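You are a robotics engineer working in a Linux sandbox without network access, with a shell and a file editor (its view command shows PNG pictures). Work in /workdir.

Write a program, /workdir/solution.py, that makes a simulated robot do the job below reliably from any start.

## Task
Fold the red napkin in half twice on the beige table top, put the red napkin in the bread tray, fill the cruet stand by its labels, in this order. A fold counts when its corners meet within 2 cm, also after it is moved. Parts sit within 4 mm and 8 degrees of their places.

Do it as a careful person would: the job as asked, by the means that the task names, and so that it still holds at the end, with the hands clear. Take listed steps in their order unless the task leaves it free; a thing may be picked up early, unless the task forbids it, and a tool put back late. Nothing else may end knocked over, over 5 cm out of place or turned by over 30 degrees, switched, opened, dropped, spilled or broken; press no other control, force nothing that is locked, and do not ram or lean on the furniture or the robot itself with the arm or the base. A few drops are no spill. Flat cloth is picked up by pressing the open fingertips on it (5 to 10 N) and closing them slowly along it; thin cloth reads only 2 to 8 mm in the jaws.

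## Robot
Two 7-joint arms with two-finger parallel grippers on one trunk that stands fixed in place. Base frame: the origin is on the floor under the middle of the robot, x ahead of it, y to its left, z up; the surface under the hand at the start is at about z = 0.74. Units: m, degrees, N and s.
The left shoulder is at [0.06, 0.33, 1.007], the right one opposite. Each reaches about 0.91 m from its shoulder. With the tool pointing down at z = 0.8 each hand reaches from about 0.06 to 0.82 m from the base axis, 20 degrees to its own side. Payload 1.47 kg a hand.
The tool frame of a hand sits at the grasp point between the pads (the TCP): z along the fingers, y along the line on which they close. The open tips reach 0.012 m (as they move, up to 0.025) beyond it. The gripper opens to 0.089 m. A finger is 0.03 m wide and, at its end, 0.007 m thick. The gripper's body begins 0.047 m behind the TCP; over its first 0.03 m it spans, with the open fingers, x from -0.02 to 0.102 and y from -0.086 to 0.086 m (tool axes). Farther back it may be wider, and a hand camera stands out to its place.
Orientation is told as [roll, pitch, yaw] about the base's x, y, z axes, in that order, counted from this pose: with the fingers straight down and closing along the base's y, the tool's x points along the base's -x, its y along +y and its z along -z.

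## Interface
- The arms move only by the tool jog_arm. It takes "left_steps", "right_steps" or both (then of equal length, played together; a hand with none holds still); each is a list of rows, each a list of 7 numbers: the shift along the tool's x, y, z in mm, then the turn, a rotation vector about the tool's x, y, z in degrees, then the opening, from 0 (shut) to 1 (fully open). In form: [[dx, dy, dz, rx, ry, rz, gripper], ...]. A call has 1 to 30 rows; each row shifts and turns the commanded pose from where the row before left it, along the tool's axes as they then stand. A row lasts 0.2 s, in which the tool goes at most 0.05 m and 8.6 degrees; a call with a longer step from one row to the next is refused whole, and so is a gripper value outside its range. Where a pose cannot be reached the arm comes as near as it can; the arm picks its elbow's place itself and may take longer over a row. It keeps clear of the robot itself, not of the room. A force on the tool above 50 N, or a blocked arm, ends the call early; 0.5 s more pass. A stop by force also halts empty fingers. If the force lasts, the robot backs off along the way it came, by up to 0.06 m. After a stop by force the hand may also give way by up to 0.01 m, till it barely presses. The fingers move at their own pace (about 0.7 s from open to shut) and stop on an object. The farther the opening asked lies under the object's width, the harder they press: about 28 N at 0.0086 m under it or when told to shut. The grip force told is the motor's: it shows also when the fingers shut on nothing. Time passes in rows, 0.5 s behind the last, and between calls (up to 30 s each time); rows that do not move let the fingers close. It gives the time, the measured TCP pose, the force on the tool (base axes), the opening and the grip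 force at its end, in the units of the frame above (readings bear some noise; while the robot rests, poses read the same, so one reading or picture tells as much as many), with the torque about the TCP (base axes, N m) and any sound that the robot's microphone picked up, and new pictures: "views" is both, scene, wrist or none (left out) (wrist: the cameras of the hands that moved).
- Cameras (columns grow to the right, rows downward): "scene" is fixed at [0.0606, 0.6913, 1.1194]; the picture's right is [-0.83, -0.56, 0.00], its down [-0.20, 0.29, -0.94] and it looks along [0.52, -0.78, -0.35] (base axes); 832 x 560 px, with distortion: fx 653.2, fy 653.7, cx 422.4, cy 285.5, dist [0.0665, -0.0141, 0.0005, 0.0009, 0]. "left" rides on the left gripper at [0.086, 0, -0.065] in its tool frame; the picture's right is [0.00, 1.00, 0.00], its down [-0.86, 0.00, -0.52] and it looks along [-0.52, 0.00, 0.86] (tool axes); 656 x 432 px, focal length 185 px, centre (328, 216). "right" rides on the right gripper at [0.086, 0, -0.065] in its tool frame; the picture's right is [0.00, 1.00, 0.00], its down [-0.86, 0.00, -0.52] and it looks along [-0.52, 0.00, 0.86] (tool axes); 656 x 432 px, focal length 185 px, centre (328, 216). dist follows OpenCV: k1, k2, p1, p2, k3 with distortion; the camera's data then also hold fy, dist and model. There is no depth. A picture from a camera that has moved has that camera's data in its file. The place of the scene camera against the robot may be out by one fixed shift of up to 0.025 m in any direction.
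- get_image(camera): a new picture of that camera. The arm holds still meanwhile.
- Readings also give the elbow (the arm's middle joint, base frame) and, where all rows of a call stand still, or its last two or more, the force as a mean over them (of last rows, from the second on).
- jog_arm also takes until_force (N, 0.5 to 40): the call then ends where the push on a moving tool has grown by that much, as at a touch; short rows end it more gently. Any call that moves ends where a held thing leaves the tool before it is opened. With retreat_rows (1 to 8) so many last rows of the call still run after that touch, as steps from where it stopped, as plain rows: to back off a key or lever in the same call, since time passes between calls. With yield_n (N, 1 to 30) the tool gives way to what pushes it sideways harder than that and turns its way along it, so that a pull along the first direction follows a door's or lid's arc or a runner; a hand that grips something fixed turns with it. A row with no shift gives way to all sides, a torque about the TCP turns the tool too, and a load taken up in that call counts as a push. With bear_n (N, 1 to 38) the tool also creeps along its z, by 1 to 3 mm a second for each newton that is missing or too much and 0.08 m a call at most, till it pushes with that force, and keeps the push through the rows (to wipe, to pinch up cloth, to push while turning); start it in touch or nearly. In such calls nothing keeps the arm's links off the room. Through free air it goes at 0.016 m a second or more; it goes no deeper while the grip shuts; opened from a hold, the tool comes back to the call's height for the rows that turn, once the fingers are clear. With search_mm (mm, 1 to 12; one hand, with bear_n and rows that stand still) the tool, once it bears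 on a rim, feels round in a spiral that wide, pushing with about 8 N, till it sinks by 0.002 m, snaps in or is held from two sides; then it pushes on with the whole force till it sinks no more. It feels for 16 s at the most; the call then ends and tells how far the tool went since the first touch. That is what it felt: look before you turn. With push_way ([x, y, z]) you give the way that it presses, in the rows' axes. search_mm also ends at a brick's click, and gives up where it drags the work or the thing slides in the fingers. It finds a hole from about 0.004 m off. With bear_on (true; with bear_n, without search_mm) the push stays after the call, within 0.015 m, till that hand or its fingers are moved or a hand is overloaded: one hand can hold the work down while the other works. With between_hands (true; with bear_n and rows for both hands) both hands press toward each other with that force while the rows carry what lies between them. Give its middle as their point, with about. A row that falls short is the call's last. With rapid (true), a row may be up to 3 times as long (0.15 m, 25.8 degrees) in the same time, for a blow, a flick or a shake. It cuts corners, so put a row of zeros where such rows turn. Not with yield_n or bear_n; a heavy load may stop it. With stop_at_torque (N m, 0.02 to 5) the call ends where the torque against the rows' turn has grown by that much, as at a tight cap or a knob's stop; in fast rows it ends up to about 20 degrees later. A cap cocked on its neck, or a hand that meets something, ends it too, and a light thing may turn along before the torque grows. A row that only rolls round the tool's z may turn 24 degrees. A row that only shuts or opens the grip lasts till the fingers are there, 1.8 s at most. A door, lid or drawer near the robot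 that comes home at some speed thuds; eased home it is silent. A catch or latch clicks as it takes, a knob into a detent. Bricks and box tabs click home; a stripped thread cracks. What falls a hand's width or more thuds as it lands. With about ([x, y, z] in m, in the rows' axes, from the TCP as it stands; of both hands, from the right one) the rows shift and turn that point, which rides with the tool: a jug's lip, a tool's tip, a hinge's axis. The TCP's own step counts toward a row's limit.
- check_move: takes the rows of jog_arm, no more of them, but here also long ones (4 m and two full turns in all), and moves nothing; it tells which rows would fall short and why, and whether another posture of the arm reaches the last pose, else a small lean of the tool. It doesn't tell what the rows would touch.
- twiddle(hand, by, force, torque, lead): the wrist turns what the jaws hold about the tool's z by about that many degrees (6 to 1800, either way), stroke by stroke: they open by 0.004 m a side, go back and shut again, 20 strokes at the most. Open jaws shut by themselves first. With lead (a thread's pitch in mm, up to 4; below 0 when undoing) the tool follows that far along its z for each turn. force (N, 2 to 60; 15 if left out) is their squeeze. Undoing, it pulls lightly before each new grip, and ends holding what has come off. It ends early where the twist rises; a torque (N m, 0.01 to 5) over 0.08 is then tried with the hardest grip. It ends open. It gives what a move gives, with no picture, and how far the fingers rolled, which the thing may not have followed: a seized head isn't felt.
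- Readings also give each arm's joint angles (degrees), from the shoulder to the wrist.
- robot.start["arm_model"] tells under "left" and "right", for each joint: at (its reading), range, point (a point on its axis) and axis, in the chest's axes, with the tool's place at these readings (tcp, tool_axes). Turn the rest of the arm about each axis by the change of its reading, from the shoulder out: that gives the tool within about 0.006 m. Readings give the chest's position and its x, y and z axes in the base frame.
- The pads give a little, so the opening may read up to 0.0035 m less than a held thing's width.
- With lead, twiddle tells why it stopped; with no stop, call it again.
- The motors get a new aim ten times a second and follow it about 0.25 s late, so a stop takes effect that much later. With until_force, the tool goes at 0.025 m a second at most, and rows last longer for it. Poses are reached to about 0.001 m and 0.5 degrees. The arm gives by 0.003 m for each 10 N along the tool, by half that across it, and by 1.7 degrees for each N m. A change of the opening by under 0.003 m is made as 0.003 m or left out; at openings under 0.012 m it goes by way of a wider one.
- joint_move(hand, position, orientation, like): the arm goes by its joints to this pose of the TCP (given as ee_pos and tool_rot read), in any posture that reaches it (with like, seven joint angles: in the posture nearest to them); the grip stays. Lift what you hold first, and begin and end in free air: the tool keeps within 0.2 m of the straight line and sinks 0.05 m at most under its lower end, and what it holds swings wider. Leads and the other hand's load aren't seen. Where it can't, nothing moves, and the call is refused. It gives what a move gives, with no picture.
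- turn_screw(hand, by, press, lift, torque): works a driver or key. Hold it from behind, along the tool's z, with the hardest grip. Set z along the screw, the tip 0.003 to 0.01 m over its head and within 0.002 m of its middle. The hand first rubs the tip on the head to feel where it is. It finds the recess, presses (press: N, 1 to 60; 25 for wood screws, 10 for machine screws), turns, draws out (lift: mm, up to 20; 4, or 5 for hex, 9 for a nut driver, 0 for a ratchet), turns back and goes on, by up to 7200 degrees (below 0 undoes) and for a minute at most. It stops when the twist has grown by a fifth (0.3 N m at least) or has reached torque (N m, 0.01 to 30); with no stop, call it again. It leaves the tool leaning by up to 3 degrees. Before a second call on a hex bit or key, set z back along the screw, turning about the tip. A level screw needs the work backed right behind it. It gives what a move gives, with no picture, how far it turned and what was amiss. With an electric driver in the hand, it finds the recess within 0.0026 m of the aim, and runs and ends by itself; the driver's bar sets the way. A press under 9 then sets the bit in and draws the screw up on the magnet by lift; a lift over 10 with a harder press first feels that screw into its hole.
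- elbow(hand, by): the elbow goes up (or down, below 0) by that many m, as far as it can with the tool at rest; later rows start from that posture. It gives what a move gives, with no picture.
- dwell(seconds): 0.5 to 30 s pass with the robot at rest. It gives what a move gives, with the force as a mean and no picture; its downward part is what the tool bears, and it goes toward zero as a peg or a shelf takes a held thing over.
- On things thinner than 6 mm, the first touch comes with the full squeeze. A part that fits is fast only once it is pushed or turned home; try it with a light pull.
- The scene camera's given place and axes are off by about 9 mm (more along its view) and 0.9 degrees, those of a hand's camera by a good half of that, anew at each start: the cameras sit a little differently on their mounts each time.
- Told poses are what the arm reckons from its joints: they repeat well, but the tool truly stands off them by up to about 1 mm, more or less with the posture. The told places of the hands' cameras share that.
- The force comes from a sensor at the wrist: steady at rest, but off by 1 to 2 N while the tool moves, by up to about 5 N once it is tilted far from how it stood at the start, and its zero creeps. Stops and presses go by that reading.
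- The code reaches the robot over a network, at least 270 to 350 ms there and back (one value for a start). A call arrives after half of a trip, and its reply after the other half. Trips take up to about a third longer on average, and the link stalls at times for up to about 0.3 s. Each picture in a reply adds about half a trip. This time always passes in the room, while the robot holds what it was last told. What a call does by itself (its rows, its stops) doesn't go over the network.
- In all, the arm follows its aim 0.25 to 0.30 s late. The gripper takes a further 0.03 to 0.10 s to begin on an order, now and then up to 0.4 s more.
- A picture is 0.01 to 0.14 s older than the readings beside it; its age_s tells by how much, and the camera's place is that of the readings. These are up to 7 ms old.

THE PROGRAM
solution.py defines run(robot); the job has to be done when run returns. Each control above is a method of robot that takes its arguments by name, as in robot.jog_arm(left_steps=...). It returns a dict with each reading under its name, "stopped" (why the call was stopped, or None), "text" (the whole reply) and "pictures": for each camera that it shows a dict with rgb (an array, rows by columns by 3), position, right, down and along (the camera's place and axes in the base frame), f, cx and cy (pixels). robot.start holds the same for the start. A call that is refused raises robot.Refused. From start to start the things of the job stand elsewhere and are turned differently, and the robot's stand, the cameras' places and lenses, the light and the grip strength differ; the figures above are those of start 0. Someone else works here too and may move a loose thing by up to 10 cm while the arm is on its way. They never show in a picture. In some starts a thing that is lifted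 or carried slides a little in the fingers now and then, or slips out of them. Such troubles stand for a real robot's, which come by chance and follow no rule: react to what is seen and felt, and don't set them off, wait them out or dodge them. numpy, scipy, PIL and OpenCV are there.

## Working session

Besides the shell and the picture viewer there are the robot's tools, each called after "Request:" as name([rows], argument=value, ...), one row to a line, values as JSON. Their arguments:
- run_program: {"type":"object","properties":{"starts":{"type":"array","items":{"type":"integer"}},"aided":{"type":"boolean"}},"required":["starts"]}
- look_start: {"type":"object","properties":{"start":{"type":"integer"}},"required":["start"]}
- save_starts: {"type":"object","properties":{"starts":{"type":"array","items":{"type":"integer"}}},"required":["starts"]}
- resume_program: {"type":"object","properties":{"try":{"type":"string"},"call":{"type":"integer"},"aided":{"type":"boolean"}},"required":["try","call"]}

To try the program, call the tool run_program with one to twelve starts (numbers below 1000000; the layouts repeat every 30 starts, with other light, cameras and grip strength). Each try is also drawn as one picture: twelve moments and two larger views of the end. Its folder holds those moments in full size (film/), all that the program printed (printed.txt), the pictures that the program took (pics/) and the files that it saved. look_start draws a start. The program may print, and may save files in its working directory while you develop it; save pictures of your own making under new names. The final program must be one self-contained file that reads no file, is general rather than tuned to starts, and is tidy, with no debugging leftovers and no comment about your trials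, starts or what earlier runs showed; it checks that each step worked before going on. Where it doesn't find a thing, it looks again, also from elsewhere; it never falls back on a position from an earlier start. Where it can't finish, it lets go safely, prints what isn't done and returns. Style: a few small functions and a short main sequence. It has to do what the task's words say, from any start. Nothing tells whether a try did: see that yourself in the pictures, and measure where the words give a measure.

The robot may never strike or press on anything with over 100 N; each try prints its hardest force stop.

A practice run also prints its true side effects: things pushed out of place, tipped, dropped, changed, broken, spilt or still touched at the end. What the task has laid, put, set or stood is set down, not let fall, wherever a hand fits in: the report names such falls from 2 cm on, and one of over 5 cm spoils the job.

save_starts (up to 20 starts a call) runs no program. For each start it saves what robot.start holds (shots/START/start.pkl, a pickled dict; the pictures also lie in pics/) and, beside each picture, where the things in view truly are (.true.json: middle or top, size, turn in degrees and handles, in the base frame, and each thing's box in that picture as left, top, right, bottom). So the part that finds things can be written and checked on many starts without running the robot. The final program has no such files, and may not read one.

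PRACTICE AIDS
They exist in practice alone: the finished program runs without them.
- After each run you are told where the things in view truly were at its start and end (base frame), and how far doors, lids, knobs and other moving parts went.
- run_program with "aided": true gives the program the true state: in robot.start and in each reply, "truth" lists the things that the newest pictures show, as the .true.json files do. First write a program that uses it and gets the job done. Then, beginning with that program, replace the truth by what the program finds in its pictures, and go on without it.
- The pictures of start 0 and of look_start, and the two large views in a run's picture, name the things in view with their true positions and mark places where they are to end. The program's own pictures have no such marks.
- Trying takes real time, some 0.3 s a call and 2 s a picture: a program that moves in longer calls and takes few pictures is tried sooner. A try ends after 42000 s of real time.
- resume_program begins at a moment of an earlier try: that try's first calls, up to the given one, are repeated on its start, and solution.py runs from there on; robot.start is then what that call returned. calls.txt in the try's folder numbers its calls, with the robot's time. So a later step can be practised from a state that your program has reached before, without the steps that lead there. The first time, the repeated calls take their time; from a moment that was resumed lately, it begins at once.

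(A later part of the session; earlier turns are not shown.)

```bash
cd /workdir; cat src/a_base.py src/b_rig.py src/g_main.py src/dev.py
```

```text
"""Fold the napkin in half twice, lay it in the bread tray, then fill the cruet stand.

Lengths are in metres and angles in degrees, in the base frame. A hand's pose is
(x, y, z, spin, lean_x, lean_y): spin is the bearing of the camera side of the hand, and
lean is how far the fingers point towards +x and +y instead of straight down.
"""
import itertools
from collections import namedtuple

import cv2
import numpy as np
from scipy.ndimage import gaussian_filter1d, map_coordinates, maximum_filter1d, minimum_filter1d
from scipy.optimize import least_squares, linear_sum_assignment
from scipy.spatial.transform import Rotation

HANDS = ("left", "right")
TABLE_Z = 0.74
OPEN, FINGERTIP = 0.0887, 0.024
UP, DOWN = np.array([0.0, 0.0, 1.0]), np.diag([-1.0, 1.0, -1.0])


class Failed(Exception):
    """A step could not be finished."""


# ---------------------------------------------------------------- geometry

def vec(*parts):
    return np.hstack(parts).astype(float)


def norm(v):
    return np.linalg.norm(v, axis=-1)


def unit(v):
    return v / np.maximum(norm(v), 1e-9)[..., None]


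def heading(angle):
    return np.stack([np.cos(np.radians(angle)), np.sin(np.radians(angle))], -1)


def bearing(v):
    return np.degrees(np.arctan2(v[..., 1], v[..., 0]))


def left_of(v):
    return np.stack([-v[..., 1], v[..., 0]], -1)


def wrap(angle, middle=0, period=360):
    return (angle - middle + period / 2) % period + middle - period / 2


def grid(*ranges):
    return np.stack(np.meshgrid(*ranges, indexing="ij"), -1).reshape(-1, len(ranges))


def at_height(places, z):
    return np.concatenate([places[..., :2], np.full(places.shape[:-1] + (1,), z)], -1)


def turned(rotvec):
    return Rotation.from_rotvec(np.reshape(rotvec, (-1, 3)), degrees=True).as_matrix().reshape(np.shape(rotvec) + (3,))


def tool_axes(pose):
    """The tool's x, y and z as columns, for one pose or many."""
    spin, lean_x, lean_y = np.moveaxis(pose[..., 3:6], -1, 0)
    return (turned(np.stack([lean_y, -lean_x, 0 * spin], -1))
            @ turned(np.stack([0 * spin, 0 * spin, spin + 180], -1)) @ DOWN)


def box(centre, half, rotvec=(0, 0, 0), rounding=0.0):
    return vec(centre), vec(half), turned(rotvec), rounding


def distance_to(points, boxes):
    """Signed distance from each point to the nearest box."""
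    nearest = np.full(points.shape[:-1], 1.0)
    for centre, half, axes, rounding in boxes:
        out = np.abs((points - centre) @ axes) - half
        nearest = np.minimum(nearest, norm(np.maximum(out, 0)) + np.minimum(out.max(-1), 0) - rounding)
    return nearest


def room_for(centres, radii, boxes):
    """Least distance from a set of balls to the boxes."""
    return (distance_to(centres, boxes) - radii).min(-1)


# ---------------------------------------------------------------- kinematics

FOLDED = vec(30, -45, 0, 90, 0, 135, 90)


class Arm:
    """Kinematics and bulk of one arm; every method works on many postures at once."""

    def __init__(self, start, hand):
        model, chest = start["arm_model"][hand], vec(start["chest position"])
        self.sign = 1 if hand == "left" else -1
        self.points, self.axes = np.array(model["point"]) + chest, unit(np.array(model["axis"]))
        self.tcp, self.tool = model["tcp"] + chest, np.array(model["tool_axes"]).T
        self.zero, self.limits = vec(model["at"]), np.array(model["range"]) + [6, -6]
        self.shoulder = self.points[0]

    def forward(self, joints):
        """TCP, tool axes, and the point and axis of each joint."""
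        rot, shift = np.tile(np.eye(3), (len(joints), 1, 1)), np.zeros((len(joints), 3))
        points, axes = [], []
        for point, axis, angle in zip(self.points, self.axes, (joints - self.zero).T):
            points.append(rot @ point + shift)
            axes.append(rot @ axis)
            rot = rot @ turned(np.outer(angle, axis))
            shift = points[-1] - rot @ point
        return rot @ self.tcp + shift, rot @ self.tool, np.stack(points, 1), np.stack(axes, 1)

    def inverse(self, poses, swing):
        """Joint angles with the third one held at swing, and whether they reach the poses."""
        outward, goal = bearing(poses[:, :2] - self.shoulder[:2]), tool_axes(poses)
        joints = np.tile(vec(0, 15, 0, 95, 0, 60, 0), (len(poses), 1))
        joints[:, 2] = swing
        joints[:, 0] = -self.sign * outward - 0.7 * joints[:, 2]
        joints[:, 6] = self.sign * (poses[:, 3] - outward)
        for _ in range(25):
            tcp, tool, points, axes = self.forward(joints)
            error = np.c_[poses[:, :3] - tcp, 0.3 * Rotation.from_matrix(goal @ tool.mT).as_rotvec()]
            slopes = np.concatenate([np.cross(axes, tcp[:, None] - points), 0.3 * axes], 2)
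            slopes[:, 2] = 0
            step = np.degrees(slopes @ np.linalg.solve(slopes.mT @ slopes + 2e-4 * np.eye(6), error[..., None]))[..., 0]
            joints = np.clip(joints + step / np.maximum(1, norm(step) / 30)[:, None], *self.limits.T)
        return joints, (norm(error) < 0.001) & (joints[:, 3] > 30) & (joints[:, 5] > 8)

    def in_reach(self, pose):
        """The pose with the least further lean about the fingertips that the arm needs; low down, both tips stay level."""
        angles, radial = vec(0, 8, -8, 15, -15, 22, -22, 30, -30, 38, -38, 45, -45), unit(pose[:2] - self.shoulder[:2])
        leans = np.concatenate([np.outer(angles[:7 if pose[2] < 0.79 else 0], heading(pose[3])), np.outer(angles, radial)])
        poses = pose + np.c_[np.zeros((len(leans), 4)), leans]
        tools = tool_axes(poses)
        poses[:, :3] += 0.015 * np.abs(tools[:, 2:, 0]) * UP - FINGERTIP * (tools[..., 2] + UP)
        return poses[self.inverse(poses, 0)[1].argmax()]

    def balls(self, joints, opening=OPEN):
        """Centres and radii of balls that cover the arm, with a margin, and its hand."""
        tcp, tool, points, axes = self.forward(joints)
        elbow, wrist = points[:, 3], points[:, 5]
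        knee = wrist - axes[:, 4] * ((wrist - elbow) * axes[:, 4]).sum(1, keepdims=True)
        spine = np.stack([elbow, knee, 0.7 * knee + 0.3 * wrist, 0.4 * knee + 0.6 * wrist, wrist], 1)
        links = np.concatenate([spine, spine - 0.08 * axes[:, [3, 3, 3, 5, 5]], points[:, 6:]], 1)
        hand, radii = hand_balls(tcp, tool, opening)
        return np.concatenate([links, hand], 1), np.r_[np.full(links.shape[1], 0.066), radii]

    def clearance(self, joints, opening, boxes):
        return room_for(*self.balls(joints, opening), boxes)

    def route(self, start, goal, boxes):
        """Postures that lead to goal: straight there, or by way of others where that gives more room."""
        stops = np.array([start, goal, np.r_[goal[:6], start[6]], np.r_[start[:6], goal[6]]]
                         + [vec(base, *FOLDED[1:]) for base in (start[0], FOLDED[0])]
                         + [vec(40, -15, 0, 120, 0, 75, roll) for roll in (start[6], goal[6])])
        legs = np.linspace(stops[:, None] + 0 * stops, stops + 0 * stops[:, None], 12)
        lack = np.maximum(0.02 - self.clearance(legs.reshape(-1, 7), OPEN, boxes), 0).reshape(legs.shape[:3])
        cost = 1 + np.abs(legs[-1] - legs[0]).max(-1) / 90 + 10 * lack.sum(0) + 300 * np.maximum(np.diff(lack, axis=0), 0).sum(0)
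        ways = [(0, *between, 1) for count in range(3) for between in itertools.permutations(range(2, len(stops)), count)]
        return stops[list(min(ways, key=lambda way: cost[way[:-1], way[1:]].sum())[1:])]


def hand_balls(tcp, tool, opening):
    """Centres and radii of balls that cover a hand with its camera."""
    finger = [(x, side * (opening / 2 + y), z, r) for x in (-0.011, 0.011) for side in (-1, 1)
              for y, z, r in ((0.004, 0.02, 0.005), (0.004, 0.005, 0.005), (0.018, -0.018, 0.011),
                              (0.025, -0.035, 0.012), (0.03, -0.052, 0.012))]
    body = [(0, y, z, 0.04) for y in (-0.022, 0.022) for z in (-0.105, -0.14)]
    balls = np.array(finger + body + [(0.086, 0, -0.07, 0.03), (0.06, 0, -0.11, 0.02)])
    return tcp[..., None, :] + balls[:, :3] @ tool.mT, balls[:, 3]


def furniture(table):
    """Keep-out zones round the table's middle: the cabinet, its handle, the mixer and the leaflet."""
    middle = vec(table, TABLE_Z)
    return [box(middle + (0.25, -0.895, 0), (0.5, 0.5, 2)), box(middle + (-0.28, -0.92, 0), (0.04, 0.5, 0.52)),
            box(middle + (-0.1, 0.75, 0), (0.25, 0.3, 0.2)),
            box(middle + (0.235, 0.035, 0.124), (0.17, 0.285, 0.01), (0, -54, 0))]


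# ---------------------------------------------------------------- cameras

class View:
    """One picture of a hand's camera, put right by how the camera sits on its mount (mm and degrees, picture axes)."""

    def __init__(self, picture, mount=np.zeros(6)):
        axes = np.c_[picture["right"], picture["down"], picture["along"]]
        self.position, self.axes = picture["position"] + axes @ mount[:3] / 1000, axes @ turned(mount[3:])
        self.focal, self.middle = picture["f"], vec(picture["cx"], picture["cy"]) - 0.5
        self.rgb = picture["rgb"].astype(np.float32)
        self.clear = np.ones(self.rgb.shape[:2], np.float32)
        self.tones = cv2.GaussianBlur(np.log(self.rgb + 20), (0, 0), 0.6)
        self.warmth = self.tones[..., 0] - self.tones[..., 2]
        down, right = np.gradient(self.tones, axis=(0, 1))
        self.slopes = np.stack([(right * right).sum(2), (right * down).sum(2), (down * down).sum(2)], -1)

    def hide_fingers(self, tcp, tool, width):
        """Mark the pixels that the fingers, and anything between them, may cover."""
        tip, half = 0.012 if width > 0.085 else 0.026, width / 2
        finger = np.array([(0.017, 0, 0), (0.017, 0.011, 0), (0.017, 0.014, -0.025), (0.02, 0.04, -0.036),
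                           (0.02, 0.05, -0.055), (-0.017, 0, -0.055), (-0.017, -0.001, 0)]) + (0, half, tip)
        shapes = [self.project(tcp + finger * (1, side, 1) @ tool.T).astype(np.int32) for side in (-1, 1)]
        for shape in shapes if width > 0.045 else [np.concatenate(shapes)]:
            cv2.fillConvexPoly(self.clear, cv2.convexHull(shape), 0)
        self.clear[shapes[0][4, 1]:] = 0
        return self

    def balance(self, table):
        """Measure colours against the table top's, as (brightness, red less green, green less blue)."""
        points = at_height(table + grid(np.arange(-0.35, 0.12, 0.01), np.arange(-0.35, 0.35, 0.01)), TABLE_Z)
        colours = self.tones @ np.float32([[1 / 3, 1, 0], [1 / 3, -1, 1], [1 / 3, 0, -1]])
        self.colours = colours - np.median(self.sample(colours, points)[self.sees(points)], 0)
        return self

    def project(self, points):
        rays = (points - self.position) @ self.axes
        return self.middle + self.focal * rays[..., :2] / np.maximum(rays[..., 2:], 1e-3)

    def sample(self, image, points):
        """An image derived from the picture, read at these points; 0 outside it."""
        pixels = self.project(points).astype(np.float32).reshape(-1, 1, 2)
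        parts = [cv2.remap(image, pixels[i:i + 30000], None, cv2.INTER_LINEAR) for i in range(0, len(pixels), 30000)]
        return np.concatenate(parts).reshape(points.shape[:-1] + image.shape[2:])

    def sees(self, points):
        return self.sample(self.clear, points) > 0.99


# Stretches of an open finger's outline as its camera sees it (tool axes, mm).
FINGER_OUTLINE = np.array([[(15, 50.2, 10.1), (15, 48, 10.1)], [(10, 44.5, 10), (-10, 44.5, 10)],
                           [(-15, 44.9, 7), (-15, 44.9, -16)], [(15, 53.1, -18), (15, 52.7, -6)],
                           [(15, 52.1, 2), (15, 52, 9)]]) / 1000


def calibrate(pictures, tcp, tool):
    """How the camera sits on its mount, from where its open fingers show in the pictures."""
    view = View(pictures[-1])
    bright = np.max([p["rgb"].mean(2) for p in pictures], 0)
    lines = tcp + np.stack([FINGER_OUTLINE, FINGER_OUTLINE[:, ::-1] * (1, -1, 1)]).reshape(-1, 2, 3) @ tool.T
    points = (np.linspace(lines[:, 0], lines[:, 1], 5, axis=1).reshape(-1, 3) - view.position) @ view.axes
    outward = left_of(unit(view.project(lines[:, 1]) - view.project(lines[:, 0]))).repeat(5, 0)

    def pixels(mount):
        rays = (points - mount[..., None, :3] / 1000) @ turned(mount[..., 3:])
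        return view.middle + view.focal * rays[..., :2] / rays[..., 2:]

    def shade(where):
        return np.log(map_coordinates(bright, [where[..., 1], where[..., 0]], order=1) + 10)

    mounts, steps = grid(*[np.arange(-21, 22, 1.5)] * 3, *[[0]] * 3), np.linspace(-3.5, 3.5, 29)
    mount = mounts[(shade(pixels(mounts) + 1.5 * outward) - shade(pixels(mounts) - 1.5 * outward)).sum(1).argmax()]
    for _ in range(5):
        rise = np.maximum(np.diff(shade(pixels(mount)[:, None] + steps[:, None] * outward[:, None])), 0) ** 2 + 1e-9
        edge = pixels(mount) + outward * (rise @ (steps[1:] + steps[:-1]) / 2 / rise.sum(1))[:, None]
        mount = least_squares(lambda guess: np.r_[((pixels(guess) - edge) * outward).sum(1), (4, 2, 1.5) * guess[3:]],
                              mount, loss="soft_l1", f_scale=0.5).x
    return mount


# ---------------------------------------------------------------- motion

class Rig:
    """The robot, its latest readings, and what is known about its cameras and the table's place."""

    def __init__(self, robot):
        self.robot, self.reading = robot, robot.start
        self.arms = {hand: Arm(robot.start, hand) for hand in HANDS}
        self.opening = dict.fromkeys(HANDS, OPEN)
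        self.mounts, self.table = dict.fromkeys(HANDS, np.zeros(6)), None

    def call(self, control, **arguments):
        self.reading = getattr(self.robot, control)(**arguments)
        return self.reading["stopped"]

    def joints(self, hand):
        return vec(self.reading[hand + "_joint angles"])

    def width(self, hand):
        return self.reading[hand + "_grip_width"]

    def tool(self, hand):
        return Rotation.from_euler("xyz", self.reading[hand + "_tool_rot"], degrees=True).as_matrix() @ DOWN

    def pose(self, hand):
        tcp, tool = vec(self.reading[hand + "_ee_pos"]), self.tool(hand)
        lean = np.degrees(np.arccos(min(1, -tool[2, 2]))) * unit(tool[:2, 2])
        spin = bearing(turned([-lean[1], lean[0], 0]) @ tool[:, 0])
        arm = self.arms[hand]
        return vec(tcp, wrap(spin, bearing(tcp - arm.shoulder) + arm.sign * self.joints(hand)[6]), lean)

    def picture(self, hand):
        return self.robot.get_image(camera=hand)["pictures"][hand]

    def look(self, hand):
        view = View(self.picture(hand), self.mounts[hand])
        return view.hide_fingers(self.pose(hand)[:3], self.tool(hand), self.width(hand))

    def move(self, ways, step=0.04, **options):
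        """Take each hand along straight lines through its waypoints; returns why it stopped early, if it did.

        A waypoint may give: to (the pose or its first part), by (a shift), z, spin, lean, opening, rows.
        """
        ways = {hand: way if isinstance(way, list) else [way] for hand, way in ways.items()}
        paths = {hand: [vec(self.pose(hand), self.opening[hand])] for hand in ways}
        for points in itertools.zip_longest(*ways.values(), fillvalue={}):
            goals = [waypoint(path[-1], point) for path, point in zip(paths.values(), points)]
            spans = [goal - path[-1] for path, goal in zip(paths.values(), goals)]
            count = max([p.get("rows", 1) for p in points] + [norm(s[:3]) / step for s in spans]
                        + [(abs(s[3]) + norm(s[4:6])) / 8 for s in spans])
            for path, goal in zip(paths.values(), goals):
                path.extend(np.linspace(path[-1], goal, int(np.ceil(count)) + 1)[1:])
        rows = {hand: as_rows(np.array(path)) for hand, path in paths.items()}
        for first in range(0, len(next(iter(rows.values()))), 30):
            part = {hand: rows[hand][first:first + 30] for hand in rows}
            stopped = self.call("jog_arm", **{hand + "_steps": part[hand] for hand in part}, **options)
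            self.opening.update({hand: part[hand][-1][6] * OPEN for hand in part})
            if stopped:
                return stopped
            slack = 0.03 if "bear_n" in options else 0.012
            if any(norm(self.pose(hand)[:3] - paths[hand][first + len(part[hand])][:3]) > slack for hand in part):
                log('SHORT', [(h, self.pose(h), paths[h][-1]) for h in part])
                return "fell short"
        return None

    def swing(self, hand, joints, halvings=2):
        """Go straight to a posture by the joints, in shorter legs if the robot refuses."""
        tcp, tool = self.arms[hand].forward(joints[None])[:2]
        angles = Rotation.from_matrix(tool[0] @ DOWN).as_euler("xyz", degrees=True)
        try:
            return self.call("joint_move", hand=hand, position=tcp[0].tolist(), orientation=angles.tolist(),
                             like=joints.tolist())
        except self.robot.Refused:
            if not halvings:
                return "refused"
        return self.swing(hand, (self.joints(hand) + joints) / 2, halvings - 1) or self.swing(hand, joints, halvings - 1)

    def go_to(self, hand, joints):
        """Bring a raised hand to a posture, round the furniture and the other arm."""
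        other = other_hand(hand)
        centres, radii = self.arms[other].balls(self.joints(other)[None])
        boxes = [box(centre, (0, 0, 0), rounding=radius) for centre, radius in zip(centres[0], radii) if radius > 0.025]
        if self.table is not None:
            boxes += furniture(self.table) + [box(vec(self.table, TABLE_Z), (0.38, 0.36, 0.1))]
        for _ in range(3):
            if np.abs(joints - self.joints(hand)).max() < 3:
                return
            if not any(self.swing(hand, stop) for stop in self.arms[hand].route(self.joints(hand), joints, boxes)):
                return
            self.move({hand: dict(by=(0, 0.03 * np.sign(0.05 - self.pose(hand)[1]), 0.03))})
        raise Failed(f"the {hand} arm finds no way")

    def travel(self, hand, pose):
        """Go to a pose through free air, with the elbow as square as the furniture allows."""
        arm, swings = self.arms[hand], vec(0, -20, -40)
        joints, reached = arm.inverse(np.tile(arm.in_reach(pose), (3, 1)), swings)
        room = np.minimum(arm.clearance(joints, OPEN, [] if self.table is None else furniture(self.table)), 0.03)
        self.go_to(hand, joints[np.where(reached, room + 1e-4 * swings, -1).argmax()])

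    def travel_both(self, poses):
        """Move both hands, first the one whose goal is farther from the other hand."""
        for hand in sorted(HANDS, key=lambda hand: -norm(poses[hand][:3] - self.pose(other_hand(hand))[:3])):
            self.travel(hand, poses[hand])

    def rest(self, hand):
        """Bring a raised hand to its resting place, out of the other one's way."""
        if hand == "left":
            self.travel(hand, vec(0.28, 0.42, 1.1, 20, 0, 0))
        else:
            self.go_to(hand, FOLDED)


def other_hand(hand):
    return HANDS[hand == "left"]


def waypoint(state, point):
    """The pose and opening that a waypoint asks for, starting from state."""
    state = state.copy()
    for key, first in (("to", 0), ("z", 2), ("spin", 3), ("lean", 4), ("opening", 6)):
        if key in point:
            state[first:first + np.size(point[key])] = point[key]
    state[:3] += point.get("by", 0)
    return state


def as_rows(path):
    tools = tool_axes(path)
    shifts = (np.diff(path[:, :3], axis=0)[:, None] @ tools[:-1])[:, 0]
    turns = Rotation.from_matrix(tools[:-1].mT @ tools[1:]).as_rotvec(degrees=True)
    return np.c_[1000 * shifts, turns, np.clip(path[1:, 6] / OPEN, 0, 1)].tolist()


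# ---------------------------------------------------------------- the job

CORNER_GAP, PATIENCE = 0.016, 1500


def slack(rig):
    """By what factor the checks on a fold are eased: a little as time goes on, and wholly once patience runs out."""
    return np.interp(rig.reading["time"], (0.5 * PATIENCE, PATIENCE, PATIENCE + 1), (1, 1.3, 20))


def fold_twice(rig, scene, facing):
    """Fold the napkin, and open it again, until its corners meet; returns it and the ways that its open sides face."""
    while rig.reading["time"] < 1.5 * PATIENCE:
        facing = hem_way = first_fold(rig, scene, spread(rig, scene, facing))
        if hem_way is not None and (held := pinch_middle(rig, scene, hem_way, slack(rig))):
            fold, facing = second_fold(rig, scene, *held)
            ways = np.array([facing, left_of(facing) * np.sign(left_of(facing) @ hem_way)])
            rig.move({hand: dict(z=0.95) for hand in HANDS})
            rig.rest("right")
            napkin, gap = even_out(rig, scene, fold + SIDE / 4 * facing, ways, TABLE_Z, CORNER_GAP)
            if gap < CORNER_GAP * slack(rig):
                return napkin, ways
            gather(rig, scene.spread)
    raise Failed("the napkin's corners do not meet")


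def fold_into_tray(rig, scene):
    """Fold the napkin and lay it in the tray; it is taken out and folded anew if its corners part on the way."""
    facing = None
    gather(rig, scene.spread)
    while True:
        napkin, ways = fold_twice(rig, scene, facing)
        laid = put_in_tray(rig, scene, napkin, ways[0])
        ways = ways @ turned((scene.tray[2] + 90 - bearing(ways[0])) * UP)[:2, :2].T
        facing = None if laid else ways[0]
        if not laid:
            gather(rig, scene.spread)
        elif (gap := even_out(rig, scene, scene.tray[:2], ways, TABLE_Z + 0.004, CORNER_GAP)[1]) < CORNER_GAP * slack(rig):
            return gap
        else:
            take_out(rig, scene, ways)


def take_out(rig, scene, ways):
    """Lift the napkin out of the tray by its top layer, so that it falls open."""
    pose = vec(scene.tray[:2] + 0.04 * ways.sum(0), PINCH_Z + 0.012, scene.tray[2], 0, 0)
    draw_out(rig, scene, rig.arms["left"].in_reach(pose), 0.33)


def stand_clear(rig):
    """Set down whatever the hands hold, open them and raise them."""
    for hand in HANDS:
        if rig.opening[hand] == 0:
            rig.move({hand: dict(z=PINCH_Z + 0.005)}, until_force=3)
        if rig.pose(hand)[2] < 1 or rig.opening[hand] == 0:
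            rig.move({hand: [dict(opening=max(LOOSE, rig.width(hand)), rows=4), dict(z=1.0)]})


def run(robot):
    rig, left = Rig(robot), ["fold the napkin and put it in the tray", "fill the cruet stand"]
    try:
        find_bearings(rig)
        gap = fold_into_tray(rig, make_room(rig, survey(rig)))
        if gap > 0.02:
            print(f"Not done well: the napkin's corners seem to lie {100 * gap:.1f} cm apart.")
        left.pop(0)
        rig.move({"left": dict(z=1.0)})
        fill_stand(rig)
    except (Failed, robot.Refused) as reason:
        print(f"Not done: {'; '.join(left)} ({reason}).")
    stand_clear(rig)


# ================================================================ DEV
import os, re, pickle, time, traceback
np.set_printoptions(precision=3, suppress=True, linewidth=170)
START = int(re.findall(r'start(\d+)', os.getcwd())[-1]) if 'start' in os.getcwd() else -1
TRUTH = {}
_log = open('log.txt', 'a') if START >= 0 else None
_t0 = time.time()
def log(*a):
    if _log: _log.write(' '.join(map(str, a)) + '\n'); _log.flush()
class Spy:
    def __init__(s, robot):
        s.r = robot; s.start = robot.start; s.Refused = robot.Refused; s.n = 0; s.calls = 0; s.last = robot.start; s.tag = ''; s.take(robot.start); s.rig = None
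    def take(s, o):
        tr = o.get('truth')
        if tr:
            for t in (tr['things'] if isinstance(tr, dict) else tr): TRUTH[t['name']] = t
        if 'left_ee_pos' in o: s.last = o
    def __getattr__(s, name):
        def f(**kw):
            s.calls += 1
            try: o = getattr(s.r, name)(**kw)
            except s.Refused as e:
                log('REFUSED', name, str(e)[:200]); raise
            s.take(o)
            if o.get('stopped'): log(f'  #{s.calls} t{o.get("time")} STOP', o['stopped'][:90])
            if name != 'get_image':
                m = re.findall(r'(?:sound|heard|thud|click)[^\n]*', o.get('text', ''))
                if m: log(f'  #{s.calls} SOUND', m)
            for h, p in (o.get('pictures') or {}).items():
                pickle.dump(dict(pic=p, truth=dict(TRUTH), last={k: v for k, v in s.last.items() if k not in ('pictures', 'arm_model')},
                                 shift=s.rig.mounts.get(h) if s.rig else None), open(f'shot_{s.calls:03d}_{h}_{s.tag}.pkl', 'wb'))
            return o
        return f
def say(rig, hand, tag=''):
    o = rig.reading
    log(f"#{rig.robot.calls} t{o['time']} wall{time.time()-_t0:.0f} {tag} {hand}", rig.pose(hand), 'q', rig.joints(hand).round(), 'F', o[hand + '_wrist_force'], 'w', o[hand + '_grip_width'])
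def devrig(robot):
    spy = Spy(robot); rig = Rig(spy); spy.rig = rig; return rig
def nap(tag=''):
    n = TRUTH.get('red napkin')
    if n:
        c = np.array(n['own_corners']); d = np.sort([norm(a - b) for a, b in itertools.combinations(c, 2)])
        log('  NAP', tag, n['own_corners'], 'top', n['top_z'], 'mm', (1000 * d).round().astype(int))
def peek(rig, tag, *cams):
    rig.robot.tag = tag
    for c in cams: rig.picture(c)
    for h in HANDS: say(rig, h, tag)
    if cams: nap(tag)
ROUNDS = 20
TRY = int(re.findall(r'runs/(\d+)', os.getcwd())[-1]) if 'runs' in os.getcwd() else 0
NM = dict(salt='salt cellar', pepper='pepper pot', oil='oil cruet', vinegar='vinegar cruet', herbs='herb shaker')
def err(n, p):
    t = TRUTH.get(NM.get(n, 'cruet stand'))
    return f"err {((vec(p)[:2] - t['centre'][:2]) * 1000).round(1)} tilt {t['tilt']} z {t['foot_top_z']}" if t else ''
def compare(sc):
    if TRUTH: log('  cmp', ' '.join(f"{n}:{1000 * norm(sc.cruets[n][:2] - TRUTH[NM[n]]['centre'][:2]):.0f}" if n in sc.cruets else n + ':MISSING' for n in NM if NM[n] in TRUTH), [n for n in NM if TRUTH.get(NM[n], {}).get('tilt', 0) > 10])
VAR = {}; WALL = 1e9; LAB = [0, 1, 2, 3]; WAYS = [np.eye(2)]; CNT = dict(r=0)
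_look = look_at_napkin
def look_at_napkin(rig, middle):
    tag = str(CNT['r']); CNT['r'] += 1
    rig.robot.tag = 'look' + tag; n = _look(rig, middle)
    log('ROUND', tag, 'call', rig.robot.calls, 'area', round(n.area, 3), side_lengths(n.corners()), n.missing(), 't', rig.reading['time'], 'wall', round(time.time() - _t0)); nap()
    if time.time() - _t0 > WALL and not .46 < n.area < .54: raise Failed('wall cap')
    return n
_fc = free_corners
def free_corners(rig, place, way):
    r = _fc(rig, place, way)
    if 'red napkin' in TRUTH and abs(way[1]) > .7:
        c = np.array(TRUTH['red napkin']['own_corners']); o = np.argsort(c[:, 2]); T, B = (sorted(p, key=lambda i: c[i, 0]) for p in (o[2:], o[:2]))
        LAB[:] = [T[1], B[1], B[0], T[0]]; log('LAB', list(map(int, LAB)))
    return r
def state(tag, ways=None, *more):
    if 'red napkin' not in TRUTH: return
    if ways is not None: WAYS[0] = ways
    c = np.array(TRUTH['red napkin']['own_corners'])[LAB]
    log('ST', tag, round(1000 * norm(c[:, None] - c).max()), repr((c @ np.block([[WAYS[0].T, np.zeros((2, 1))], [0, 0, 1]]) * 1000).round().tolist()), *more)
```

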